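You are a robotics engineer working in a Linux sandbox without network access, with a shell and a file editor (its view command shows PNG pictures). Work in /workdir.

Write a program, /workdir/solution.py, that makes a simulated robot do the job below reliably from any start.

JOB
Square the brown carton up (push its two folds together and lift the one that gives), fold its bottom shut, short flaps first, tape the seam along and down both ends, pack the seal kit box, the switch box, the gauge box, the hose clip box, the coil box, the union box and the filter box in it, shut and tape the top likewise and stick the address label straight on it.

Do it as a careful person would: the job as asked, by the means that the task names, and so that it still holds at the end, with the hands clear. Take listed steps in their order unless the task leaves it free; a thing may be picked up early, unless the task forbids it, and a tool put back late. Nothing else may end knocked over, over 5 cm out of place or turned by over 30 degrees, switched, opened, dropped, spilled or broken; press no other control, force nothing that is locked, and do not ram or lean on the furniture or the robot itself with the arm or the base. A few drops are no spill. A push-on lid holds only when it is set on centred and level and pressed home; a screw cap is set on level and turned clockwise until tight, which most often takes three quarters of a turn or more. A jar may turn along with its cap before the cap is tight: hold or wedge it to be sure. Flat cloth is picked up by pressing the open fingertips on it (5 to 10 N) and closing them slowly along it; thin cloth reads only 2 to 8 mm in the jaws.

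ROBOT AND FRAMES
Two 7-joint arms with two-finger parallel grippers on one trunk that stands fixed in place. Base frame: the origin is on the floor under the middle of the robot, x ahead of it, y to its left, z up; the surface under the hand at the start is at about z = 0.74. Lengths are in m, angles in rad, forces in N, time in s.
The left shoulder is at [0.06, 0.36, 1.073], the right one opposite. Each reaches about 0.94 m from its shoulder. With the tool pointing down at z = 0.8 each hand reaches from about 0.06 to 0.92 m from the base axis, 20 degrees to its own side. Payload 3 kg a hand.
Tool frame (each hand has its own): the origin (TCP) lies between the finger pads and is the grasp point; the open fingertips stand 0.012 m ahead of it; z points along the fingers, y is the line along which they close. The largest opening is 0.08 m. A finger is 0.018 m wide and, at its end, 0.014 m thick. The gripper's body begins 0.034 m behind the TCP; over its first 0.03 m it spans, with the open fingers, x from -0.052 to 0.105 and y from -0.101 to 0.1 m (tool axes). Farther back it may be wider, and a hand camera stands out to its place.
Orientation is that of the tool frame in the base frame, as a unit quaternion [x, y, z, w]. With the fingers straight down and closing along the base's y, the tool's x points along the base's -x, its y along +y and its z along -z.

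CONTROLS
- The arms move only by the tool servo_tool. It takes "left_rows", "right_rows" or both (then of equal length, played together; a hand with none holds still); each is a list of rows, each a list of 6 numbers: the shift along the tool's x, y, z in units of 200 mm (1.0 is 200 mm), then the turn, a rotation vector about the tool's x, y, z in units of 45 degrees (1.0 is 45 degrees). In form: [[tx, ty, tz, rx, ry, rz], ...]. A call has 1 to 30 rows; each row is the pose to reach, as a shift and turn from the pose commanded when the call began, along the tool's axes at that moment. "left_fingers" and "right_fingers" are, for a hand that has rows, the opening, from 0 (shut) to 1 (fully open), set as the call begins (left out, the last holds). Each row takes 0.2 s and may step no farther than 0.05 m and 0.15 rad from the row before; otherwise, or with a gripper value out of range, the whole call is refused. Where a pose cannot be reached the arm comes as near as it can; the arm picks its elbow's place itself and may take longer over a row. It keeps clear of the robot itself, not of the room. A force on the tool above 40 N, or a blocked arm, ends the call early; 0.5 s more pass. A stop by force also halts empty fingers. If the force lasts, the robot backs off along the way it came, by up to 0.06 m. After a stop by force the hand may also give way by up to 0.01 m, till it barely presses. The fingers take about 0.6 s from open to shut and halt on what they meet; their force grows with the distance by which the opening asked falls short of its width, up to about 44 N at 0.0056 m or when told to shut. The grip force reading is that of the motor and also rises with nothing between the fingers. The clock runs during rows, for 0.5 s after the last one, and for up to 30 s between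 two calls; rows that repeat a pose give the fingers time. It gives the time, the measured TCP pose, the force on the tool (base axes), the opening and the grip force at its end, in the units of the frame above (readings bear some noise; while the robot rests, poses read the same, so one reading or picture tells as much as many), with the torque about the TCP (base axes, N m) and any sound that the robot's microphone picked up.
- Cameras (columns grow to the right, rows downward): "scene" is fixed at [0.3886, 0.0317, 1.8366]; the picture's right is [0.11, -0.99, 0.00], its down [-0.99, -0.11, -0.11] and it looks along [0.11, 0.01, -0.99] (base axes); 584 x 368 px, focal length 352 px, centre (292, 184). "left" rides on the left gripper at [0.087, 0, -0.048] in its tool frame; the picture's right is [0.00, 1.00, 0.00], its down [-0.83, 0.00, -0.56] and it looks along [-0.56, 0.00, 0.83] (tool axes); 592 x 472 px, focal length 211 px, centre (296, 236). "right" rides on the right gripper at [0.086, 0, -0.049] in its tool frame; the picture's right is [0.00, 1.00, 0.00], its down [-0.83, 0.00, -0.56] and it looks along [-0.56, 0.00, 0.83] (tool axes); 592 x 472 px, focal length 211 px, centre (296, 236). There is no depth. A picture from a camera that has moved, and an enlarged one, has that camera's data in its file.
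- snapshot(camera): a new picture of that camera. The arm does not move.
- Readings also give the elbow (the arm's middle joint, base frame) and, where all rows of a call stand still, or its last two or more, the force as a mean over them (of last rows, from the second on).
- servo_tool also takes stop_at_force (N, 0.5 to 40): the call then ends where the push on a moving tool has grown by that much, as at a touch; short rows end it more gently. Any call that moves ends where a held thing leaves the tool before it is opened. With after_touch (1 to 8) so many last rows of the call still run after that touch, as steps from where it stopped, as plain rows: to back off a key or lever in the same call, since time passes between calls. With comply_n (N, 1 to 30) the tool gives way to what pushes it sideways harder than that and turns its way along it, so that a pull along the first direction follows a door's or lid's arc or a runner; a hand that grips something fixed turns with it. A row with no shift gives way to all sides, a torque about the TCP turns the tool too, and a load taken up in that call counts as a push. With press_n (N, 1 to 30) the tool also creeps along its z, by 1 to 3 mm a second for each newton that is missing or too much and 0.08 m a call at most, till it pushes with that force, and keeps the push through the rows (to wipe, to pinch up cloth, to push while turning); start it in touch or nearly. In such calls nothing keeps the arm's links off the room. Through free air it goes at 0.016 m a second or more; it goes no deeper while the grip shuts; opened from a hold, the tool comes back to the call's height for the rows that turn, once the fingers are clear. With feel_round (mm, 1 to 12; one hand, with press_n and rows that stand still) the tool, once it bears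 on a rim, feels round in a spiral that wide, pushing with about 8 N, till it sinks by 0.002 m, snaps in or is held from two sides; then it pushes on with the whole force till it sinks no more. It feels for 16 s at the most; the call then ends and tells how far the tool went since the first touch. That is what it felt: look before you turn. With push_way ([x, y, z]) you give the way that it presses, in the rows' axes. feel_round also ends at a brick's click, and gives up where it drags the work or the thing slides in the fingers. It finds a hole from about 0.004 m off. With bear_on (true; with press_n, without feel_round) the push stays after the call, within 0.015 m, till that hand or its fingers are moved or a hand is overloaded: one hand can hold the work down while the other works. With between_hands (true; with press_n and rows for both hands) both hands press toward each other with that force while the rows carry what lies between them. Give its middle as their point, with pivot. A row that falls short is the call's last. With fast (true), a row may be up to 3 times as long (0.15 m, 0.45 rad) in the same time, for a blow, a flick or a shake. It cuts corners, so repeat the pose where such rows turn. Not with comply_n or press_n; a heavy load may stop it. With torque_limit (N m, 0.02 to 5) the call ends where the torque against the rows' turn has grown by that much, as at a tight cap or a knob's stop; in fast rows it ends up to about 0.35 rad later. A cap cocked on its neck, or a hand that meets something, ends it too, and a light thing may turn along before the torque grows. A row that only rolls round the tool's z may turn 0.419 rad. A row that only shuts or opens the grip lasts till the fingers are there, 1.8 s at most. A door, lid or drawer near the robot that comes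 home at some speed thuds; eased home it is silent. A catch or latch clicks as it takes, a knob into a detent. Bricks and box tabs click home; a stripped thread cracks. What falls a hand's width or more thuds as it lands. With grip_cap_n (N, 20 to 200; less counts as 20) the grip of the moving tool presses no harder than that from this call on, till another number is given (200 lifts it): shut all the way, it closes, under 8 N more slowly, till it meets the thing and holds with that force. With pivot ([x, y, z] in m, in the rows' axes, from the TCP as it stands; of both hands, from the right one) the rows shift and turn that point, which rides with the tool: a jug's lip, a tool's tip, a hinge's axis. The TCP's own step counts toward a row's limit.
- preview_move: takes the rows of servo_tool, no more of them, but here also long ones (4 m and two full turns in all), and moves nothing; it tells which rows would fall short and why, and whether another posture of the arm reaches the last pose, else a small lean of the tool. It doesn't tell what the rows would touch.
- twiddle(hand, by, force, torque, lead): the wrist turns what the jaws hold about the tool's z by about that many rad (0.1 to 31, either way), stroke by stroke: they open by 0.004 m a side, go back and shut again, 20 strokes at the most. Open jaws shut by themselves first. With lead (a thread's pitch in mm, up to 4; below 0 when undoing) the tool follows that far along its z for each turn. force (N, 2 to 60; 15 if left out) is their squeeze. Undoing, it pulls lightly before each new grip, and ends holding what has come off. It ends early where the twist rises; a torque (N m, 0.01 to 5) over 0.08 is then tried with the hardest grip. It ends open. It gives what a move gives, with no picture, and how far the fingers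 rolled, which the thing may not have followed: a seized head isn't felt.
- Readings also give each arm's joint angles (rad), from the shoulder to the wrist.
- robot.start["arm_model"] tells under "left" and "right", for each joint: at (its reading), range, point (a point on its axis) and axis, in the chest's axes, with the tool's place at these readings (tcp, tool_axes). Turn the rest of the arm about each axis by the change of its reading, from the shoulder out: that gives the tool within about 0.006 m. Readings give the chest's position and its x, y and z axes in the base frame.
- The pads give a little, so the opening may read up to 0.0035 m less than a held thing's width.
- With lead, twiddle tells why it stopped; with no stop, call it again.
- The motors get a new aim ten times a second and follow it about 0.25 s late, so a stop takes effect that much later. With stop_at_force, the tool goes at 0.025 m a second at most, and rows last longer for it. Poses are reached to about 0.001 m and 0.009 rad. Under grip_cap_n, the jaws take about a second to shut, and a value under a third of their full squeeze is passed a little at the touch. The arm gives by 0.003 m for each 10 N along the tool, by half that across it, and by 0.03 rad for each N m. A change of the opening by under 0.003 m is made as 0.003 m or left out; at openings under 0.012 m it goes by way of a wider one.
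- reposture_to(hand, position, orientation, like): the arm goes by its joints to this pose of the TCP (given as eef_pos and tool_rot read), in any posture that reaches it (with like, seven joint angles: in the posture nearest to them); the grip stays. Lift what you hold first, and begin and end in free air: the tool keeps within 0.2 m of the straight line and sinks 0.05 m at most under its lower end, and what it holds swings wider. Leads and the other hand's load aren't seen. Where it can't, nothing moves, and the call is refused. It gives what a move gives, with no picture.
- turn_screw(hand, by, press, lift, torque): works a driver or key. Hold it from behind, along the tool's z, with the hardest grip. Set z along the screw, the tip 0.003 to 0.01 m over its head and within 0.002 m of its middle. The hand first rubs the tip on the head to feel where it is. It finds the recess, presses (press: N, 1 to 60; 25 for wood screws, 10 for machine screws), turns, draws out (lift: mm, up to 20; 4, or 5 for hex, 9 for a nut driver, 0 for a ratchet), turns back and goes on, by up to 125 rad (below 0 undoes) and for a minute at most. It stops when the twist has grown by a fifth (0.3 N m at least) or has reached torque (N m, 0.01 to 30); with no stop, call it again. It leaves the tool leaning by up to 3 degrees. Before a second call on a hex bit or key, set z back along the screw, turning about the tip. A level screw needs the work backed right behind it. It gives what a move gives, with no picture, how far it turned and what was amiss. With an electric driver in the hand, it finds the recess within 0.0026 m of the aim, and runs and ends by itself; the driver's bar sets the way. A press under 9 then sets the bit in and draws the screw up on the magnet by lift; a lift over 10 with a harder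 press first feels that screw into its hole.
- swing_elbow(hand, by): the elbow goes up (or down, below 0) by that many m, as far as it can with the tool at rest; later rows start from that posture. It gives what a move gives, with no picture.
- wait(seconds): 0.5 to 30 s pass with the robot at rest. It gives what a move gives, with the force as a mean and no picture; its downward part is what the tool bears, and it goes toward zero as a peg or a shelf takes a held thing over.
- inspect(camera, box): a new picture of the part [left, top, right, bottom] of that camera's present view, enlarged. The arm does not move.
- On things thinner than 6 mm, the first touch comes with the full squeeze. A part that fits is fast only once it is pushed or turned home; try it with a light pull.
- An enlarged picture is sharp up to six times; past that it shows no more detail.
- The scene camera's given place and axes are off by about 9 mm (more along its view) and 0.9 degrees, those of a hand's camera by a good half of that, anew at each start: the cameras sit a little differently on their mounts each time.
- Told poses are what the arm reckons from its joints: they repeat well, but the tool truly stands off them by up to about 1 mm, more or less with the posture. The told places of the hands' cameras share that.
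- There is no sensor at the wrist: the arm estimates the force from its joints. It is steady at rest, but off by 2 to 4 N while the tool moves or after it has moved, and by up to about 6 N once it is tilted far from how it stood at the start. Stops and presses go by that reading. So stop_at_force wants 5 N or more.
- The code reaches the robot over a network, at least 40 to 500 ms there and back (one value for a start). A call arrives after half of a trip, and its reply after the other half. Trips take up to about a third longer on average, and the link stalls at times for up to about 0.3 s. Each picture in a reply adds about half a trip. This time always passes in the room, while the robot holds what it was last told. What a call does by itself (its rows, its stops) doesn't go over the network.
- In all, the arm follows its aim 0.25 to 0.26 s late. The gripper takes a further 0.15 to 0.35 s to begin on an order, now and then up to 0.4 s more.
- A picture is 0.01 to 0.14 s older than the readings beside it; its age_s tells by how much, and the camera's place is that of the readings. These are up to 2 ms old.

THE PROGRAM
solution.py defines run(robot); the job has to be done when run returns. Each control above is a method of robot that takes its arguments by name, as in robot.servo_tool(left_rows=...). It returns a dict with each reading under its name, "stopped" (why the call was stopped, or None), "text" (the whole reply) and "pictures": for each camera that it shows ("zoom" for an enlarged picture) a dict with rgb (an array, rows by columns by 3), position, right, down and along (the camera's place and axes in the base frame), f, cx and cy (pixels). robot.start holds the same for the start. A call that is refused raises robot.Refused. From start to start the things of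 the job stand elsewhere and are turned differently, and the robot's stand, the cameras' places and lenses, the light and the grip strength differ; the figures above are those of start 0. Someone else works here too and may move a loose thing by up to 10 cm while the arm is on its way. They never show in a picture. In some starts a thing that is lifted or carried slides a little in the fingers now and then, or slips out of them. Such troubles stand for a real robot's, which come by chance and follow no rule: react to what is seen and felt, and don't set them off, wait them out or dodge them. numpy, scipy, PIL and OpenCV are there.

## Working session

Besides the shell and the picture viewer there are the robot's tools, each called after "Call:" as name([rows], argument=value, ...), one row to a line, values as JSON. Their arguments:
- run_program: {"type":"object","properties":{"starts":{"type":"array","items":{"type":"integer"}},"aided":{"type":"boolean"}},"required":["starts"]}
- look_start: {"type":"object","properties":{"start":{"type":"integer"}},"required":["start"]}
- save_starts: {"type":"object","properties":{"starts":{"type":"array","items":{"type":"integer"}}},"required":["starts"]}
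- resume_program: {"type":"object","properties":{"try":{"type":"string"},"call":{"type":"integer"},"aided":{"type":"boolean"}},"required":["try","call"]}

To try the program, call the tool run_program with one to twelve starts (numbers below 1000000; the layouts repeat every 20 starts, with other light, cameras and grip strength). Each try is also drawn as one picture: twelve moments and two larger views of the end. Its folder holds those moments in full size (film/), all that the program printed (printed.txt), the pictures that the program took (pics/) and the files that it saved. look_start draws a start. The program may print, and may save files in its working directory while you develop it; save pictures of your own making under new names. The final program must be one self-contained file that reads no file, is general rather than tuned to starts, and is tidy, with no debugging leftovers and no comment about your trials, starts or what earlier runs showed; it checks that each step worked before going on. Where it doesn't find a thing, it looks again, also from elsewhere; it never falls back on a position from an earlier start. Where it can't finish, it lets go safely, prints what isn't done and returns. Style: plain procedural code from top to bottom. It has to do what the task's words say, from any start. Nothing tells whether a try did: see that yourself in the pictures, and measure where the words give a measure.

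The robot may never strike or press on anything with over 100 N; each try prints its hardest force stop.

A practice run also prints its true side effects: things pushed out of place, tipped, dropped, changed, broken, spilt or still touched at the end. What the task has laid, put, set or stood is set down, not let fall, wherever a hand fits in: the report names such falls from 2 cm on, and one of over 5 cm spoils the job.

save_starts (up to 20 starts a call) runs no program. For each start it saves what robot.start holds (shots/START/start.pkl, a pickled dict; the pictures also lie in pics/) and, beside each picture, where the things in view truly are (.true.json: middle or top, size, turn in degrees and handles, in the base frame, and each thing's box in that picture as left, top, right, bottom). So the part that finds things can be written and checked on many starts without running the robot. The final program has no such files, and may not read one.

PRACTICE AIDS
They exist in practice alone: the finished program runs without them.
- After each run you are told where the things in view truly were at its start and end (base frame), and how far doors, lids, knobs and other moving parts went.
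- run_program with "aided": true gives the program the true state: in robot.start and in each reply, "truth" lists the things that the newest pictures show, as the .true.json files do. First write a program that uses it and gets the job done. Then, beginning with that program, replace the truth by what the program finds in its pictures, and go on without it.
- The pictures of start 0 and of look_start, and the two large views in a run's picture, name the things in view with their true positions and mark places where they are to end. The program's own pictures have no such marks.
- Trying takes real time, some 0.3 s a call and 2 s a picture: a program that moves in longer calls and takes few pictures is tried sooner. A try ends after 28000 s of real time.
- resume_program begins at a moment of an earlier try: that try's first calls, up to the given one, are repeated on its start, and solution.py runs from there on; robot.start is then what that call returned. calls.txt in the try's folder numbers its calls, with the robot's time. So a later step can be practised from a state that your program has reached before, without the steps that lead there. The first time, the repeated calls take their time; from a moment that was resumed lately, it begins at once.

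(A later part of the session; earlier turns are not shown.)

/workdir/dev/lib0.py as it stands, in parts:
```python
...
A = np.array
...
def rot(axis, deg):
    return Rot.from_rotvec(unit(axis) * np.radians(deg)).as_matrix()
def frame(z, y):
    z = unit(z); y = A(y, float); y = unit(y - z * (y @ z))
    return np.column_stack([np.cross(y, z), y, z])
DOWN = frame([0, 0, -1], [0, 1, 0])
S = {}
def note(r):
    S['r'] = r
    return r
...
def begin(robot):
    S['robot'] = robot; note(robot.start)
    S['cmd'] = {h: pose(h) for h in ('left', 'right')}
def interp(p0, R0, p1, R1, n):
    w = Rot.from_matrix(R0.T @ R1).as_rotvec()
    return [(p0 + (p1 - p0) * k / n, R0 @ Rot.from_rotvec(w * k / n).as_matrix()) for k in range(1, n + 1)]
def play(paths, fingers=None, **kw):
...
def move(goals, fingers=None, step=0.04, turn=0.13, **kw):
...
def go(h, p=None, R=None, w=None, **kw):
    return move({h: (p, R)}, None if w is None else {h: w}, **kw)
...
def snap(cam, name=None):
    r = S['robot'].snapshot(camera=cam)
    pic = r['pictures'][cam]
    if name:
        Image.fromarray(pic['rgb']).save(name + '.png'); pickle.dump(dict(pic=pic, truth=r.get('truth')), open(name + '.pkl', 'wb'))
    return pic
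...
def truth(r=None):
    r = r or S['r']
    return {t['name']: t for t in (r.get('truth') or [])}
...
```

Call:
run_program(starts=[15], aided=true)

```text
start 15: the program ran to its end; ended at 233 s after 172 calls; force stops 0; side effects: none; picture: runs/012_start15/film.png
truly, at the start (base frame, m): brown carton middle [0.56, -0.115, 0.742], turned -90.0 degrees; seal kit box middle [0.443, 0.269, 0.752], turned -68.0 degrees; brown carton inside top [0.515, -0.115, 0.828], turned -90.0 degrees; switch box middle [0.666, 0.285, 0.754], turned -169.0 degrees; gauge box middle [0.53, 0.206, 0.758], turned 104.0 degrees; hose clip box middle [0.724, 0.108, 0.755], turned -52.0 degrees; coil box middle [0.743, 0.205, 0.76], turned 144.0 degrees; union box middle [0.534, 0.112, 0.753], turned -128.0 degrees; filter box middle [0.737, 0.017, 0.759], turned 18.0 degrees; address label middle [0.79, -0.4, 0.815], turned -90.0 degrees; brown carton back wall middle [0.56, -0.285, 0.752], turned to 178.0 degrees (shut 90.0, open 0.0); brown carton back bottom flap middle [0.466, -0.285, 0.752], turned to 0.0 degrees (shut 90.0, open 0.0); brown carton back top flap middle [0.654, -0.285, 0.752], turned to 0.0 degrees (shut 90.0, open 0.0); brown carton front bottom flap middle [0.466, -0.115, 0.742], turned to 0.0 degrees (shut 90.0, open 0.0); brown carton left wall middle [0.56, -0.08, 0.749], turned to 2.0 degrees (shut 90.0, open 0.0); brown carton left bottom flap middle [0.47, -0.08, 0.749], turned to 0.0 degrees (shut 90.0, open 0.0)
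truly, at the end (base frame, m): brown carton middle [0.565, -0.117, 0.742], turned -90.0 degrees; seal kit box middle [0.443, 0.269, 0.752], turned -68.0 degrees; switch box middle [0.666, 0.285, 0.754], turned -169.0 degrees; gauge box middle [0.53, 0.206, 0.758], turned 104.0 degrees; hose clip box middle [0.724, 0.108, 0.755], turned -52.0 degrees; coil box middle [0.743, 0.205, 0.76], turned 144.0 degrees; union box middle [0.534, 0.112, 0.753], turned -128.0 degrees; filter box middle [0.737, 0.017, 0.759], turned 18.0 degrees; address label middle [0.79, -0.4, 0.815], turned -90.0 degrees; brown carton left wall middle [0.565, -0.082, 0.749], turned to 2.0 degrees (shut 90.0, open 0.0); brown carton right wall middle [0.566, -0.322, 0.745], turned to 2.0 degrees (shut 90.0, open 0.0); brown carton left bottom flap middle [0.475, -0.082, 0.749], turned to 0.0 degrees (shut 90.0, open 0.0); brown carton left top flap middle [0.655, -0.081, 0.749], turned to 0.0 degrees (shut 90.0, open 0.0); blue tape gun middle [0.585, -0.562, 0.769], turned 5.0 degrees; brown carton right bottom flap middle [0.476, -0.322, 0.745], turned to -0.0 degrees (shut 90.0, open 0.0); brown carton back wall middle [0.566, -0.287, 0.752], turned to 178.0 degrees (shut 90.0, open 0.0)
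truly, parts that move: brown carton back wall turns from 90 (shut) to 0 (open) degrees: 178 at the start, 172.3 to 178 on the way, 178 at the end; brown carton back bottom flap turns from 90 (shut) to 0 (open) degrees: 0 at the start, 0 to 0 on the way, 0 at the end; brown carton back top flap turns from 90 (shut) to 0 (open) degrees: 0 at the start, 0 to 0 on the way, 0 at the end; brown carton front bottom flap turns from 90 (shut) to 0 (open) degrees: 0 at the start, 0 to 0 on the way, 0 at the end; brown carton left wall turns from 90 (shut) to 0 (open) degrees: 2 at the start, 2 to 7.7 on the way, 2 at the end; brown carton left bottom flap turns from 90 (shut) to 0 (open) degrees: 0 at the start, 0 to 0 on the way, 0 at the end; brown carton left top flap turns from 90 (shut) to 0 (open) degrees: 0 at the start, 0 to 0 on the way, 0 at the end; brown carton front top flap turns from 90 (shut) to 0 (open) degrees: 0.1 at the start, 0 to 0.1 on the way, 0 at the end
('y', 0) 0.7405 ('y', 0) 0.743:  F=5->2.0 F=10->2.0 F=14->6.9 F=22->7.3
('y', 0) 0.742 ('y', 0) 0.743:  F=9->2.0 F=21->7.4 F=27->7.3
('y', 3) 0.7418 ('y', 0) 0.743:  F=11->2.0 F=15->7.3 F=24->7.3
('y', -2) 0.7408 ('y', 0) 0.743:  F=9->2.0 F=21->7.2 F=28->7.4
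('y', 0) 0.7405 ('y', 3) 0.743:  F=10->2.0 F=19->7.1 F=27->7.5
('y', 0) 0.7405 ('y', -3) 0.743:  F=12->2.0 F=22->7.2 F=29->7.4
('y', 0) 0.7405 ('y', 0) 0.7475:  F=7->2.0 F=10->2.0 F=20->7.5
('y', 0) 0.7405 ('h', 11) 0.7435:  F=19->2.0 F=27->2.0
('y', 0) 0.7405 ('h', 8) 0.748:  F=9->2.0 F=18->7.7
('x', 0) 0.7405 ('y', 0) 0.743:  F=12->2.0 F=21->7.0 F=27->7.4
('x', 0) 0.7405 ('y', 0) 0.7475:  F=10->2.0 F=22->7.4 F=27->7.5
```

```bash
cd /workdir
cat > dev/p3.py <<'EOF'
def st(tag):
    r=S['r']; T=truth(); c=T.get('brown carton')
    w=[T[n]['now'] for n in ('brown carton left wall','brown carton right wall') if n in T]+[round(180-T[n]['now'],1) for n in ('brown carton back wall',) if n in T]
    print(tag,'L',r['left_ft_force'],'R',r['right_ft_force'],c and (c['centre'],c['yaw'],c['tilt']),w[:1])
sin=lambda a:np.sin(np.radians(a)); cos=lambda a:np.cos(np.radians(a))
def run(robot):
    begin(robot)
    c = truth()['brown carton']['centre']
    yl = c[1]+0.12; yr = c[1]-0.29; x=c[0]
    RX = frame([0,0,-1],[1,0,0])
    def right(a, pre, down=0, tilt=0, dy=0):
        R = rot([1,0,0],-tilt)@DOWN
        c = A([x, yr+dy+pre*0.00043-0.0035*sin(a), 0.7495+0.17*(sin(a)-sin(2))-down])
        return c-R@A([0,0.0125,0.0055]), R
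    def left(a, pre):
        y4 = yr+0.17*cos(a)+0.24
        p = A([x,y4+0.009-pre*0.00043,0.7526+0.001*min(1,max(0,(a-10)/10))])
        if a>48:
            s=0.066
            q=lambda a:A([0,-s*cos(a)+0.0035*sin(a),s*sin(a)+0.0035*cos(a)])
            p=p+q(a)-q(48)
        return p,RX
    up=lambda P,h:(P[0]+[0,0,h],P[1])
    move({'left':up(left(2,-8),0.05),'right':up(right(2,-8),0.05)},{'left':0,'right':0})
    move({'left':up(left(2,-8),0.008),'right':up(right(2,-8),0.008)},step=0.02)
    move({'left':left(2,-8),'right':right(2,-8)},step=0.002)
    move({'left':left(2,25),'right':right(2,25)},step=0.003); st('sq')
    pre=lambda a:np.interp(a,[2,10,20,40],[25,25,8,3])
    for a0,a1 in [(2,10),(10,20),(20,45),(45,65),(65,86)]:
        aa=np.linspace(a0,a1,6)[1:]
        play({'left':[left(a,pre(a)) for a in aa],'right':[right(a,pre(a)) for a in aa]}); st(a1)
    move({'right':right(86,3,0,18)},turn=0.06); st('tilt18')
    for t in (21,24,27):
        move({'right':right(86,3,0.002,t)},turn=0.03); st(f'tilt{t}'); print(S['r']['right_wrist_torque'])
    snap('scene','s60'); snap('left','s61'); 
EOF
cat dev/lib0.py dev/p3.py > solution.py
```

```text
(no output)
```

Call:
run_program(starts=[15], aided=true)

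```text
start 15: the program ran to its end; ended at 20 s after 15 calls; force stops 0; side effects: spares carton right is still touched; spares carton back is still touched; spares carton left is still touched; picture: runs/013_start15/film.png
truly, at the start (base frame, m): brown carton middle [0.56, -0.115, 0.742], turned -90.0 degrees; seal kit box middle [0.443, 0.269, 0.752], turned -68.0 degrees; brown carton inside top [0.515, -0.115, 0.828], turned -90.0 degrees; switch box middle [0.666, 0.285, 0.754], turned -169.0 degrees; gauge box middle [0.53, 0.206, 0.758], turned 104.0 degrees; hose clip box middle [0.724, 0.108, 0.755], turned -52.0 degrees; coil box middle [0.743, 0.205, 0.76], turned 144.0 degrees; union box middle [0.534, 0.112, 0.753], turned -128.0 degrees; filter box middle [0.737, 0.017, 0.759], turned 18.0 degrees; address label middle [0.79, -0.4, 0.815], turned -90.0 degrees; brown carton back wall middle [0.56, -0.285, 0.752], turned to 178.0 degrees (shut 90.0, open 0.0); brown carton back bottom flap middle [0.466, -0.285, 0.752], turned to 0.0 degrees (shut 90.0, open 0.0); brown carton back top flap middle [0.654, -0.285, 0.752], turned to 0.0 degrees (shut 90.0, open 0.0); brown carton front bottom flap middle [0.466, -0.115, 0.742], turned to 0.0 degrees (shut 90.0, open 0.0); brown carton left wall middle [0.56, -0.08, 0.749], turned to 2.0 degrees (shut 90.0, open 0.0); brown carton left bottom flap middle [0.47, -0.08, 0.749], turned to 0.0 degrees (shut 90.0, open 0.0)
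truly, at the end (base frame, m): brown carton middle [0.561, -0.265, 0.742], turned -90.0 degrees; switch box middle [0.666, 0.285, 0.754], turned -169.0 degrees; hose clip box middle [0.724, 0.108, 0.755], turned -52.0 degrees; coil box middle [0.743, 0.205, 0.76], turned 144.0 degrees; filter box middle [0.737, 0.017, 0.759], turned 18.0 degrees; address label middle [0.79, -0.4, 0.815], turned -90.0 degrees; brown carton left wall middle [0.562, -0.155, 0.828], turned to 81.9 degrees (shut 90.0, open 0.0); brown carton right wall middle [0.56, -0.399, 0.828], turned to 81.9 degrees (shut 90.0, open 0.0); brown carton left top flap middle [0.652, -0.156, 0.828], turned to 0.0 degrees (shut 90.0, open 0.0); brown carton left bottom flap middle [0.472, -0.154, 0.828], turned to 0.0 degrees (shut 90.0, open 0.0); brown carton back wall middle [0.561, -0.289, 0.914], turned to 98.1 degrees (shut 90.0, open 0.0); brown carton right top flap middle [0.65, -0.399, 0.827], turned to -0.0 degrees (shut 90.0, open 0.0); brown carton right bottom flap middle [0.47, -0.398, 0.827], turned to -0.0 degrees (shut 90.0, open 0.0); brown carton back top flap middle [0.655, -0.289, 0.914], turned to 0.0 degrees (shut 90.0, open 0.0); brown carton back bottom flap middle [0.467, -0.288, 0.914], turned to 0.0 degrees (shut 90.0, open 0.0); brown carton front top flap middle [0.655, -0.266, 0.742], turned to 0.1 degrees (shut 90.0, open 0.0)
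truly, parts that move: brown carton back wall turns from 90 (shut) to 0 (open) degrees: 178 at the start, 98.1 to 178 on the way, 98.1 at the end; brown carton back bottom flap turns from 90 (shut) to 0 (open) degrees: 0 at the start, 0 to 0 on the way, 0 at the end; brown carton back top flap turns from 90 (shut) to 0 (open) degrees: 0 at the start, 0 to 0 on the way, 0 at the end; brown carton front bottom flap turns from 90 (shut) to 0 (open) degrees: 0 at the start, 0 to 0 on the way, 0 at the end; brown carton left wall turns from 90 (shut) to 0 (open) degrees: 2 at the start, 2 to 81.9 on the way, 81.9 at the end; brown carton left bottom flap turns from 90 (shut) to 0 (open) degrees: 0 at the start, 0 to 0 on the way, 0 at the end; brown carton left top flap turns from 90 (shut) to 0 (open) degrees: 0 at the start, 0 to 0 on the way, 0 at the end; brown carton front top flap turns from 90 (shut) to 0 (open) degrees: 0 at the start, 0 to 0.1 on the way, 0.1 at the end
sq L [0.3, 24.9, 3.4] R [1.2, -22.4, 5.0] ([0.56, -0.115, 0.742], -90.0, 0) [2.0]
10 L [0.5, 26.1, 3.5] R [-1.0, -20.2, 0.0] ([0.56, -0.117, 0.742], -90.0, 0) [9.8]
20 L [0.7, 12.6, -1.1] R [-1.8, -6.1, -0.6] ([0.56, -0.125, 0.742], -90.0, 0) [19.3]
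45 L [0.8, 8.7, -2.8] R [1.0, -4.4, -0.1] ([0.56, -0.165, 0.742], -90.0, 0) [44.3]
65 L [2.0, 7.4, 2.7] R [-0.1, -4.4, -1.5] ([0.56, -0.205, 0.743], -90.0, 1) [60.8]
86 L [2.0, 15.9, 6.3] R [-0.1, -7.3, 2.2] ([0.561, -0.262, 0.742], -90.0, 0) [81.4]
tilt18 L [2.8, 13.3, 4.5] R [-1.0, -6.6, 3.9] ([0.561, -0.265, 0.742], -90.0, 0) [81.8]
tilt21 L [3.1, 13.1, 4.4] R [-1.9, -6.3, 5.9] ([0.561, -0.265, 0.742], -90.0, 0) [81.8]
[-0.1, 0.0, -0.22]
tilt24 L [3.2, 13.2, 4.3] R [-2.0, -6.9, 6.0] ([0.561, -0.265, 0.742], -90.0, 0) [81.9]
[0.0, -0.16, 0.16]
tilt27 L [3.2, 12.9, 4.3] R [-1.9, -6.3, 5.9] ([0.561, -0.265, 0.742], -90.0, 0) [81.9]
[0.63, 0.05, 0.01]
```

```bash
cd /workdir; python3 - <<'EOF'
s=open('dev/p3.py').read()
i=s.index("    move({'right':right(86,3,0,18)}")
s=s[:i]+'''    move({'right':right(86,3,0,20)},turn=0.08); st('tilt20')
    def body(a,tilt,down):
        R=rot([1,0,0],-tilt)@DOWN
        return A([x, yr+0.0895+0.17*(cos(86)-cos(a)), 0.747+0.17*sin(a)-down])-R@A([0,0.095,-0.034]),R
    move({'right':body(86,28,0.013)},step=0.003,turn=0.04); st('press')
    go('left', S['cmd']['left'][0]+[0,0.06,0.03]);go('left', S['cmd']['left'][0]+[0,0.15,0.2]); st('left away')
    tl=lambda a:np.interp(a,[100,125],[28,35]); dn=lambda a:np.interp(a,[100,140],[0.013,0.005])
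    for a0,a1 in [(86,100),(100,115),(115,140),(140,165)]:
        play({'right':[body(a,tl(a),dn(a)) for a in np.linspace(a0,a1,6)[1:]]+[body(a1,tl(a1),dn(a1))]*2}); st(a1)
    snap('scene','s62')
    for a0,a1 in [(165,140),(140,115),(115,90)]:
        play({'right':[body(a,35,0) for a in np.linspace(a0,a1,6)[1:]]+[body(a1,35,0)]*2}); st(a1)
    go('right', S['cmd']['right'][0]+[0,-0.03,0.03],step=0.004); st('free')
    go('right', S['cmd']['right'][0]+[0,-0.1,0.1]); st('free')
    note(robot.wait(seconds=10)); st('wait')
    snap('scene','s61'); st('')
'''
open('dev/p3.py','w').write(s)
EOF
cat dev/lib0.py dev/p3.py > solution.py
```

```text
(no output)
```

Call:
run_program(starts=[15], aided=true)

```text
start 15: the program crashed; ended at 29 s after 19 calls; force stops 1, the hardest at 53 N; side effects: spares carton back is still touched; picture: runs/014_start15/film.png
truly, at the start (base frame, m): brown carton middle [0.56, -0.115, 0.742], turned -90.0 degrees; seal kit box middle [0.443, 0.269, 0.752], turned -68.0 degrees; brown carton inside top [0.515, -0.115, 0.828], turned -90.0 degrees; switch box middle [0.666, 0.285, 0.754], turned -169.0 degrees; gauge box middle [0.53, 0.206, 0.758], turned 104.0 degrees; hose clip box middle [0.724, 0.108, 0.755], turned -52.0 degrees; coil box middle [0.743, 0.205, 0.76], turned 144.0 degrees; union box middle [0.534, 0.112, 0.753], turned -128.0 degrees; filter box middle [0.737, 0.017, 0.759], turned 18.0 degrees; address label middle [0.79, -0.4, 0.815], turned -90.0 degrees; brown carton back wall middle [0.56, -0.285, 0.752], turned to 178.0 degrees (shut 90.0, open 0.0); brown carton back bottom flap middle [0.466, -0.285, 0.752], turned to 0.0 degrees (shut 90.0, open 0.0); brown carton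 back top flap middle [0.654, -0.285, 0.752], turned to 0.0 degrees (shut 90.0, open 0.0); brown carton front bottom flap middle [0.466, -0.115, 0.742], turned to 0.0 degrees (shut 90.0, open 0.0); brown carton left wall middle [0.56, -0.08, 0.749], turned to 2.0 degrees (shut 90.0, open 0.0); brown carton left bottom flap middle [0.47, -0.08, 0.749], turned to 0.0 degrees (shut 90.0, open 0.0)
truly, at the end (base frame, m): brown carton middle [0.563, -0.254, 0.742], turned -90.0 degrees; seal kit box middle [0.443, 0.269, 0.752], turned -68.0 degrees; brown carton inside top [0.518, -0.254, 0.828], turned -90.0 degrees; switch box middle [0.666, 0.285, 0.754], turned -169.0 degrees; gauge box middle [0.53, 0.206, 0.758], turned 104.0 degrees; hose clip box middle [0.724, 0.108, 0.755], turned -52.0 degrees; coil box middle [0.743, 0.205, 0.76], turned 144.0 degrees; union box middle [0.534, 0.112, 0.753], turned -128.0 degrees; filter box middle [0.737, 0.017, 0.759], turned 18.0 degrees; address label middle [0.79, -0.4, 0.815], turned -90.0 degrees; brown carton right wall middle [0.563, -0.315, 0.805], turned to 134.9 degrees (shut 90.0, open 0.0); brown carton right top flap middle [0.653, -0.315, 0.805], turned to 0.0 degrees (shut 90.0, open 0.0); brown carton right bottom flap middle [0.473, -0.315, 0.805], turned to 0.0 degrees (shut 90.0, open 0.0); brown carton back wall middle [0.563, -0.133, 0.866], turned to 45.1 degrees (shut 90.0, open 0.0); brown carton back top flap middle [0.657, -0.133, 0.866], turned to 0.0 degrees (shut 90.0, open 0.0); brown carton back bottom flap middle [0.469, -0.133, 0.866], turned to 0.0 degrees (shut 90.0, open 0.0)
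truly, parts that move: brown carton back wall turns from 90 (shut) to 0 (open) degrees: 178 at the start, 45 to 178 on the way, 45.1 at the end; brown carton back bottom flap turns from 90 (shut) to 0 (open) degrees: 0 at the start, 0 to 0 on the way, 0 at the end; brown carton back top flap turns from 90 (shut) to 0 (open) degrees: 0 at the start, 0 to 0 on the way, 0 at the end; brown carton front bottom flap turns from 90 (shut) to 0 (open) degrees: 0 at the start, 0 to 0.1 on the way, 0.1 at the end; brown carton left wall turns from 90 (shut) to 0 (open) degrees: 2 at the start, 2 to 135.1 on the way, 134.4 at the end; brown carton left bottom flap turns from 90 (shut) to 0 (open) degrees: 0 at the start, 0 to 0 on the way, 0 at the end; brown carton left top flap turns from 90 (shut) to 0 (open) degrees: 0 at the start, 0 to 0 on the way, 0 at the end; brown carton front top flap turns from 90 (shut) to 0 (open) degrees: 0 at the start, 0 to 0.2 on the way, 0.2 at the end
sq L [0.3, 25.7, 2.3] R [-0.6, -22.1, 4.4] ([0.56, -0.115, 0.742], -90.0, 0) [2.0]
10 L [0.7, 27.1, 2.5] R [-1.3, -20.7, 0.1] ([0.56, -0.117, 0.742], -90.0, 0) [9.9]
20 L [1.3, 11.9, -2.0] R [-2.3, -5.3, -0.9] ([0.561, -0.125, 0.743], -90.0, 0) [18.5]
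45 L [-0.4, 10.2, -1.0] R [1.1, -4.5, -0.5] ([0.56, -0.165, 0.742], -90.0, 0) [44.5]
65 L [2.0, 9.5, 1.6] R [-0.5, -5.5, -1.1] ([0.561, -0.202, 0.744], -90.0, 1) [58.7]
86 L [2.0, 15.4, 5.6] R [-0.3, -7.2, 1.9] ([0.561, -0.265, 0.742], -91.0, 0) [82.6]
tilt20 L [3.0, 12.7, 4.6] R [0.5, -6.3, 3.4] ([0.561, -0.266, 0.742], -91.0, 0) [82.4]
press L [3.8, 12.3, 4.0] R [-5.1, -7.5, 16.7] ([0.561, -0.266, 0.742], -90.0, 0) [82.4]
left away L [0.5, 2.2, -0.8] R [-3.8, -3.9, 17.2] ([0.561, -0.266, 0.742], -90.0, 0) [83.1]
100 L [0.4, 2.0, -0.9] R [-3.8, 0.4, 20.8] ([0.561, -0.266, 0.742], -90.0, 0) [98.0]
115 L [0.3, 1.9, -0.9] R [-1.3, 3.5, 10.9] ([0.561, -0.266, 0.742], -90.0, 0) [113.8]
140 L [0.6, 2.2, -1.4] R [-3.1, -7.7, 24.2] ([0.561, -0.271, 0.748], -91.0, 3) [135.1]
  off right stopped in row 2 (right hand): the force on the tool passed its limit at 53 [ 0.0047 -0.0284  0.0717] 0.089
165 L [1.2, 3.6, -3.0] R [-0.6, 2.3, 1.2] ([0.563, -0.252, 0.742], -90.0, 0) [134.4]
Traceback (most recent call last):
  File "solution.py", line 148, in run
    play({'right':[body(a,35,0) for a in np.linspace(a0,a1,6)[1:]]+[body(a1,35,0)]*2}); st(a1)
    ~~~~^^^^^^^^^^^^^^^^^^^^^^^^^^^^^^^^^^^^^^^^^^^^^^^^^^^^^^^^^^^^^^^^^^^^^^^^^^^^^^
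  File "solution.py", line 38, in play
    r = note(S['robot'].servo_tool(**args))
             ~~~~~~~~~~~~~~~~~~~~~^^^^^^^^
Refused: row 1 steps farther than a row can; nothing moved
```

```bash
cd /workdir; echo ------; cat dev/lib0.py; echo ------; cat dev/p3.py; ls dev runs
```

```text
------
import numpy as np, cv2, json, pickle, time
from scipy.spatial.transform import Rotation as Rot
from PIL import Image

A = np.array
def unit(v):
    v = A(v, float); return v / np.linalg.norm(v)
def rot(axis, deg):
    return Rot.from_rotvec(unit(axis) * np.radians(deg)).as_matrix()
def frame(z, y):
    z = unit(z); y = A(y, float); y = unit(y - z * (y @ z))
    return np.column_stack([np.cross(y, z), y, z])
DOWN = frame([0, 0, -1], [0, 1, 0])
S = {}
def note(r):
    S['r'] = r
    return r
def pose(h):
    r = S['r']
    return A(r[h + '_eef_pos'], float), Rot.from_quat(r[h + '_tool_rot']).as_matrix()
def begin(robot):
    S['robot'] = robot; note(robot.start)
    S['cmd'] = {h: pose(h) for h in ('left', 'right')}
def interp(p0, R0, p1, R1, n):
    w = Rot.from_matrix(R0.T @ R1).as_rotvec()
    return [(p0 + (p1 - p0) * k / n, R0 @ Rot.from_rotvec(w * k / n).as_matrix()) for k in range(1, n + 1)]
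def play(paths, fingers=None, **kw):
    n = max(len(v) for v in paths.values())
    for i in range(0, n, 30):
        args = dict(kw)
        for h, path in paths.items():
            path = path + [path[-1]] * (n - len(path))
            p0, R0 = S['cmd'][h]
            part = path[i:i + 30]
            args[h + '_rows'] = [list(map(float, np.r_[R0.T @ (p - p0) / 0.2, Rot.from_matrix(R0.T @ R).as_rotvec() / (np.pi / 4)])) for p, R in part]
            if fingers and h in fingers and i == 0:
                args[h + '_fingers'] = float(fingers[h] / 0.08)
        r = note(S['robot'].servo_tool(**args))
        for h, path in paths.items():
            want = (path + [path[-1]] * (n - len(path)))[i:i + 30][-1]
            p, R = pose(h)
            err = np.linalg.norm(p - want[0]); ang = np.linalg.norm(Rot.from_matrix(R.T @ want[1]).as_rotvec())
            if r['stopped'] or err > 0.015 or ang > 0.08:
                S['cmd'][h] = (p, R)
                print('  off', h, (r['stopped'] or '')[:75], np.round(p - want[0], 4), round(ang, 3))
            else:
                S['cmd'][h] = want
        if r['stopped']: break
    return r
def move(goals, fingers=None, step=0.04, turn=0.13, **kw):
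    n = 1
    G = {}
    for h, (p, R) in goals.items():
        p0, R0 = S['cmd'][h]
        p = p0 if p is None else A(p, float); R = R0 if R is None else R
        G[h] = (p, R)
        n = max(n, int(np.ceil(np.linalg.norm(p - p0) / step)), int(np.ceil(np.linalg.norm(Rot.from_matrix(R0.T @ R).as_rotvec()) / turn)))
    return play({h: interp(*S['cmd'][h], *G[h], n) for h in G}, fingers, **kw)
def go(h, p=None, R=None, w=None, **kw):
    return move({h: (p, R)}, None if w is None else {h: w}, **kw)
def repost(h, p, R, like=None):
    kw = {} if like is None else dict(like=[float(x) for x in like])
    r = note(S['robot'].reposture_to(hand=h, position=[float(x) for x in p], orientation=[float(x) for x in Rot.from_matrix(R).as_quat()], **kw))
    S['cmd'][h] = pose(h)
    return r
def snap(cam, name=None):
    r = S['robot'].snapshot(camera=cam)
    pic = r['pictures'][cam]
    if name:
        Image.fromarray(pic['rgb']).save(name + '.png'); pickle.dump(dict(pic=pic, truth=r.get('truth')), open(name + '.pkl', 'wb'))
    return pic
def zoom(cam, box, name):
    r = S['robot'].inspect(camera=cam, box=[int(x) for x in box])
    pic = r['pictures']['zoom']
    Image.fromarray(pic['rgb']).save(name + '.png'); pickle.dump(dict(pic=pic, truth=r.get('truth')), open(name + '.pkl', 'wb'))
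    return pic
def project(pic, P):
    d = A(P, float) - pic['position']
    z = d @ pic['along']
    return np.stack([pic['cx'] + pic['f'] * (d @ pic['right']) / z, pic['cy'] + pic['f'] * (d @ pic['down']) / z], -1)
def zoom_at(cam, pic, P, half, name):
    u, v = project(pic, P); H, W = pic['rgb'].shape[:2]
    return zoom(cam, [max(0, u - half), max(0, v - half * .8), min(W, u + half), min(H, v + half * .8)], name)
def show(tag=''):
    r = S['r']
    print(tag, 't=%.1f' % r['t'], 'stop:', r['stopped'])
    for h in ('left', 'right'):
        print('   ', h, r[h + '_eef_pos'], 'F', r[h + '_ft_force'], 'T', r[h + '_wrist_torque'], 'w', r[h + '_gripper_width'], 'g', r[h + '_grasp_force'], 'q', r[h + '_joint angles'])
CAMP = A([0.0865, 0, -0.0485]); CAMA = unit([-0.56, 0, 0.83])
def look_pose(target, along, dist, yaxis):
    """tool pose whose camera looks along `along` at target from dist; tool y ~ yaxis"""
    Fw = frame(along, yaxis); Fc = frame(CAMA, [0, 1, 0])
    R = Fw @ Fc.T
    return A(target, float) - unit(along) * dist - R @ CAMP, R
def truth(r=None):
    r = r or S['r']
    return {t['name']: t for t in (r.get('truth') or [])}
def carton_state(tag='', r=None):
    T = truth(r)
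    c = T.get('brown carton')
    s = ' '.join(''.join(w[0] for w in n.split()[2:]) + '=%.1f' % t['now'] for n, t in sorted(T.items()) if 'now' in t)
    print(tag, 'carton', c and (c['centre'], c['yaw'], c['tilt']), s)
def brief(tag=''):
    r = S['r']
    print(tag, 't=%.1f' % r['t'], 'STOP' if r['stopped'] else '', 'L', r['left_eef_pos'], r['left_ft_force'], 'R', r['right_eef_pos'], r['right_ft_force'], [v for k, v in r.items() if 'sound' in k] or '')
------
def st(tag):
    r=S['r']; T=truth(); c=T.get('brown carton')
    w=[T[n]['now'] for n in ('brown carton left wall','brown carton right wall') if n in T]+[round(180-T[n]['now'],1) for n in ('brown carton back wall',) if n in T]
    print(tag,'L',r['left_ft_force'],'R',r['right_ft_force'],c and (c['centre'],c['yaw'],c['tilt']),w[:1])
sin=lambda a:np.sin(np.radians(a)); cos=lambda a:np.cos(np.radians(a))
def run(robot):
    begin(robot)
    c = truth()['brown carton']['centre']
    yl = c[1]+0.12; yr = c[1]-0.29; x=c[0]
    RX = frame([0,0,-1],[1,0,0])
    def right(a, pre, down=0, tilt=0, dy=0):
        R = rot([1,0,0],-tilt)@DOWN
        c = A([x, yr+dy+pre*0.00043-0.0035*sin(a), 0.7495+0.17*(sin(a)-sin(2))-down])
        return c-R@A([0,0.0125,0.0055]), R
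    def left(a, pre):
        y4 = yr+0.17*cos(a)+0.24
        p = A([x,y4+0.009-pre*0.00043,0.7526+0.001*min(1,max(0,(a-10)/10))])
        if a>48:
            s=0.066
            q=lambda a:A([0,-s*cos(a)+0.0035*sin(a),s*sin(a)+0.0035*cos(a)])
            p=p+q(a)-q(48)
        return p,RX
    up=lambda P,h:(P[0]+[0,0,h],P[1])
    move({'left':up(left(2,-8),0.05),'right':up(right(2,-8),0.05)},{'left':0,'right':0})
    move({'left':up(left(2,-8),0.008),'right':up(right(2,-8),0.008)},step=0.02)
    move({'left':left(2,-8),'right':right(2,-8)},step=0.002)
    move({'left':left(2,25),'right':right(2,25)},step=0.003); st('sq')
    pre=lambda a:np.interp(a,[2,10,20,40],[25,25,8,3])
    for a0,a1 in [(2,10),(10,20),(20,45),(45,65),(65,86)]:
        aa=np.linspace(a0,a1,6)[1:]
        play({'left':[left(a,pre(a)) for a in aa],'right':[right(a,pre(a)) for a in aa]}); st(a1)
    move({'right':right(86,3,0,20)},turn=0.08); st('tilt20')
    def body(a,tilt,down):
        R=rot([1,0,0],-tilt)@DOWN
        return A([x, yr+0.0895+0.17*(cos(86)-cos(a)), 0.747+0.17*sin(a)-down])-R@A([0,0.095,-0.034]),R
    move({'right':body(86,28,0.013)},step=0.003,turn=0.04); st('press')
    go('left', S['cmd']['left'][0]+[0,0.06,0.03]);go('left', S['cmd']['left'][0]+[0,0.15,0.2]); st('left away')
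    tl=lambda a:np.interp(a,[100,125],[28,35]); dn=lambda a:np.interp(a,[100,140],[0.013,0.005])
    for a0,a1 in [(86,100),(100,115),(115,140),(140,165)]:
        play({'right':[body(a,tl(a),dn(a)) for a in np.linspace(a0,a1,6)[1:]]+[body(a1,tl(a1),dn(a1))]*2}); st(a1)
    snap('scene','s62')
    for a0,a1 in [(165,140),(140,115),(115,90)]:
        play({'right':[body(a,35,0) for a in np.linspace(a0,a1,6)[1:]]+[body(a1,35,0)]*2}); st(a1)
    go('right', S['cmd']['right'][0]+[0,-0.03,0.03],step=0.004); st('free')
    go('right', S['cmd']['right'][0]+[0,-0.1,0.1]); st('free')
    note(robot.wait(seconds=10)); st('wait')
    snap('scene','s61'); st('')
dev:
grid.py
lib0.py
mont.py
p1.py
p2.py
p3.py
p4.py

runs:
002_start17
003_start6
004_start6
005_start6
006_start6
007_start6
008_start6
009_start15
010_start15
011_start15
012_start15
013_start15
014_start15
```

```bash
cd /workdir; cat dev/p4.py; ls runs/014_start15 runs/014_start15/film runs/014_start15/pics; cat runs/014_start15/printed.txt; cat runs/014_start15/calls.txt; cat dev/mont.py; ls shots/15 shots/15/pics; cat shots/15/pics/*scene.true.json | head -150
```

```text
def run(robot):
    begin(robot)
    T=A([0.52,0.05,1.0])
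    p,R = look_pose(T+[0,0,0.02],[0,1,0],0.22,[-1,0,0])
    move({'left':(T+[0,0.1,0],DOWN),'right':(p,R)},{'left':0.0})
    go('left',T)
    pic=snap('right','h0'); zoom_at('right',pic,T+[0,0,0.005],45,'hz0')
    go('left',T+[0,0.05,0]); go('left',T+[0,0.05,0],frame([0,0,-1],[1,0,0])); go('left',T)
    pic=snap('right','h1'); zoom_at('right',pic,T+[0,0,0.005],45,'hz1')
    go('left',T,w=0.04); go('left',T);go('left',T)
    pic=snap('right','h2'); zoom_at('right',pic,T+[0,0,0.005],45,'hz2')
    show()
    p,R = look_pose(T+[0,0,0.1],[0,1,0],0.40,[-1,0,0])
    go('right',p,R)
    snap('right','h3')
    go('left',T,DOWN)
    snap('right','h4')
    show()
runs/014_start15:
calls.txt
film
film.png
pics
printed.txt
s62.pkl
s62.png
solution.py

runs/014_start15/film:
00_0s.png
01_6s.png
02_6s.png
03_12s.png
04_12s.png
05_19s.png
06_19s.png
07_25s.png
08_25s.png
09_28s.png
10_28s.png
11_29s.png

runs/014_start15/pics:
000_left.json
000_left.png
000_right.json
000_right.png
000_scene.json
000_scene.png
022_scene.json
022_scene.png
sq L [0.3, 25.7, 2.3] R [-0.6, -22.1, 4.4] ([0.56, -0.115, 0.742], -90.0, 0) [2.0]
10 L [0.7, 27.1, 2.5] R [-1.3, -20.7, 0.1] ([0.56, -0.117, 0.742], -90.0, 0) [9.9]
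20 L [1.3, 11.9, -2.0] R [-2.3, -5.3, -0.9] ([0.561, -0.125, 0.743], -90.0, 0) [18.5]
45 L [-0.4, 10.2, -1.0] R [1.1, -4.5, -0.5] ([0.56, -0.165, 0.742], -90.0, 0) [44.5]
65 L [2.0, 9.5, 1.6] R [-0.5, -5.5, -1.1] ([0.561, -0.202, 0.744], -90.0, 1) [58.7]
86 L [2.0, 15.4, 5.6] R [-0.3, -7.2, 1.9] ([0.561, -0.265, 0.742], -91.0, 0) [82.6]
tilt20 L [3.0, 12.7, 4.6] R [0.5, -6.3, 3.4] ([0.561, -0.266, 0.742], -91.0, 0) [82.4]
press L [3.8, 12.3, 4.0] R [-5.1, -7.5, 16.7] ([0.561, -0.266, 0.742], -90.0, 0) [82.4]
left away L [0.5, 2.2, -0.8] R [-3.8, -3.9, 17.2] ([0.561, -0.266, 0.742], -90.0, 0) [83.1]
100 L [0.4, 2.0, -0.9] R [-3.8, 0.4, 20.8] ([0.561, -0.266, 0.742], -90.0, 0) [98.0]
115 L [0.3, 1.9, -0.9] R [-1.3, 3.5, 10.9] ([0.561, -0.266, 0.742], -90.0, 0) [113.8]
140 L [0.6, 2.2, -1.4] R [-3.1, -7.7, 24.2] ([0.561, -0.271, 0.748], -91.0, 3) [135.1]
  off right stopped in row 2 (right hand): the force on the tool passed its limit at 53 [ 0.0047 -0.0284  0.0717] 0.089
165 L [1.2, 3.6, -3.0] R [-0.6, 2.3, 1.2] ([0.563, -0.252, 0.742], -90.0, 0) [134.4]
Traceback (most recent call last):
  File "solution.py", line 148, in run
    play({'right':[body(a,35,0) for a in np.linspace(a0,a1,6)[1:]]+[body(a1,35,0)]*2}); st(a1)
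    ~~~~^^^^^^^^^^^^^^^^^^^^^^^^^^^^^^^^^^^^^^^^^^^^^^^^^^^^^^^^^^^^^^^^^^^^^^^^^^^^^^
  File "solution.py", line 38, in play
    r = note(S['robot'].servo_tool(**args))
             ~~~~~~~~~~~~~~~~~~~~~^^^^^^^^
Refused: row 1 steps farther than a row can; nothing moved
1 3.2 s servo_tool
2 4.3 s servo_tool
3 5.9 s servo_tool
4 7.5 s servo_tool
5 9.1 s servo_tool
6 10.7 s servo_tool
7 12.2 s servo_tool
8 13.8 s servo_tool
9 15.4 s servo_tool
10 17.2 s servo_tool
11 18.6 s servo_tool
12 19.5 s servo_tool
13 21.5 s servo_tool
14 23.5 s servo_tool
15 25.4 s servo_tool
16 27.4 s servo_tool
17 28.4 s servo_tool
18 28.4 s snapshot
import sys
from PIL import Image, ImageDraw
# usage: mont.py out cols [r] [sN] files...
out=sys.argv[1]; cols=int(sys.argv[2]); fs=sys.argv[3:]
rotate=False; sc=1.0
if fs[0]=='r': rotate=True; fs=fs[1:]
if fs[0].startswith('s') and fs[0][1:].replace('.','').isdigit(): sc=float(fs[0][1:]); fs=fs[1:]
ims=[Image.open(f).convert('RGB') for f in fs]
if rotate: ims=[i.rotate(180) for i in ims]
if sc!=1: ims=[i.resize((int(i.width*sc),int(i.height*sc)),Image.LANCZOS) for i in ims]
w=max(i.width for i in ims); h=max(i.height for i in ims)
W=Image.new('RGB',(w*cols,h*((len(ims)+cols-1)//cols)))
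for k,i in enumerate(ims):
    W.paste(i,((k%cols)*w,(k//cols)*h))
    d=ImageDraw.Draw(W); t='/'.join(fs[k].split('/')[-2:]).replace('.png','')
    d.rectangle([(k%cols)*w,(k//cols)*h,(k%cols)*w+6*len(t)+4,(k//cols)*h+12],fill='black'); d.text(((k%cols)*w+2,(k//cols)*h),t,fill='yellow')
W.save(out); print(W.size)
shots/15:
pics
start.pkl

shots/15/pics:
000_left.json
000_left.png
000_left.true.json
000_right.json
000_right.png
000_right.true.json
000_scene.json
000_scene.png
000_scene.true.json
{"time_s": 0.0, "things": [{"name": "brown carton", "centre": [0.56, -0.115, 0.742], "size": [0.24, 0.101, 0.004], "yaw": -90.0, "tilt": 0, "foot_top_z": [0.74, 0.743]}, {"name": "seal kit box", "centre": [0.443, 0.269, 0.752], "size": [0.09, 0.052, 0.024], "yaw": -68.0, "tilt": 0, "foot_top_z": [0.74, 0.764]}, {"name": "brown carton inside", "top": [0.515, -0.115, 0.828], "size": [0.228, 0.158], "yaw": -90.0}, {"name": "switch box", "centre": [0.666, 0.285, 0.754], "size": [0.072, 0.042, 0.028], "yaw": -169.0, "tilt": 0, "foot_top_z": [0.74, 0.768]}, {"name": "gauge box", "centre": [0.53, 0.206, 0.758], "size": [0.055, 0.055, 0.036], "yaw": 104.0, "tilt": 0, "foot_top_z": [0.74, 0.776], "box": [187, 134, 214, 158]}, {"name": "hose clip box", "centre": [0.724, 0.108, 0.755], "size": [0.06, 0.048, 0.03], "yaw": -52.0, "tilt": 0, "foot_top_z": [0.74, 0.77]}, {"name": "coil box", "centre": [0.743, 0.205, 0.76], "size": [0.052, 0.046, 0.04], "yaw": 144.0, "tilt": 0, "foot_top_z": [0.74, 0.78]}, {"name": "union box", "centre": [0.534, 0.112, 0.753], "size": [0.058, 0.04, 0.026], "yaw": -128.0, "tilt": 0, "foot_top_z": [0.74, 0.766], "box": [209, 154, 226, 175]}, {"name": "filter box", "centre": [0.737, 0.017, 0.759], "size": [0.042, 0.042, 0.038], "yaw": 18.0, "tilt": 0, "foot_top_z":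 [0.74, 0.778]}, {"name": "address label", "centre": [0.79, -0.4, 0.815], "size": [0.076, 0.114, 0.0], "yaw": -90.0, "tilt": 0, "foot_top_z": [0.814, 0.816], "box": [380, 207, 434, 249]}, {"name": "brown carton back wall", "centre": [0.56, -0.285, 0.752], "moves": "turns", "axis": [-1.0, 0.0, 0.0], "pivot": [0.56, -0.405, 0.75], "now": 178.0, "shut_open": [90.0, 0.0], "box": [262, 214, 351, 301]}, {"name": "brown carton back bottom flap", "centre": [0.466, -0.285, 0.752], "handles": [[0.431, -0.324, 0.752]], "moves": "turns", "axis": [0.0, -1.0, 0.0], "pivot": [0.509, -0.285, 0.752], "now": 0.0, "shut_open": [90.0, 0.0], "box": [236, 233, 317, 319]}, {"name": "brown carton back top flap", "centre": [0.654, -0.285, 0.752], "handles": [[0.689, -0.285, 0.752]], "moves": "turns", "axis": [0.0, 1.0, 0.0], "pivot": [0.611, -0.285, 0.752], "now": 0.0, "shut_open": [90.0, 0.0], "box": [295, 200, 376, 277]}, {"name": "brown carton front bottom flap", "centre": [0.466, -0.115, 0.742], "handles": [[0.431, -0.076, 0.742]], "moves": "turns", "axis": [0.0, 1.0, 0.0], "pivot": [0.509, -0.115, 0.742], "now": 0.0, "shut_open": [90.0, 0.0], "box": [203, 208, 262, 269]}, {"name": "brown carton left wall", "centre": [0.56, -0.08, 0.749], "moves": "turns", "axis": [-1.0, 0.0, 0.0], "pivot": [0.56, -0.165, 0.75], "now": 2.0, "shut_open": [90.0, 0.0], "box": [230, 177, 293, 231]}, {"name": "brown carton left bottom flap", "centre": [0.47, -0.08, 0.749], "handles": [[0.435, -0.107, 0.75]], "moves": "turns", "axis": [0.0, -1.0, 0.03], "pivot": [0.513, -0.08, 0.749], "now": 0.0, "shut_open": [90.0, 0.0], "box": [205, 193, 263, 247]}]}
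```

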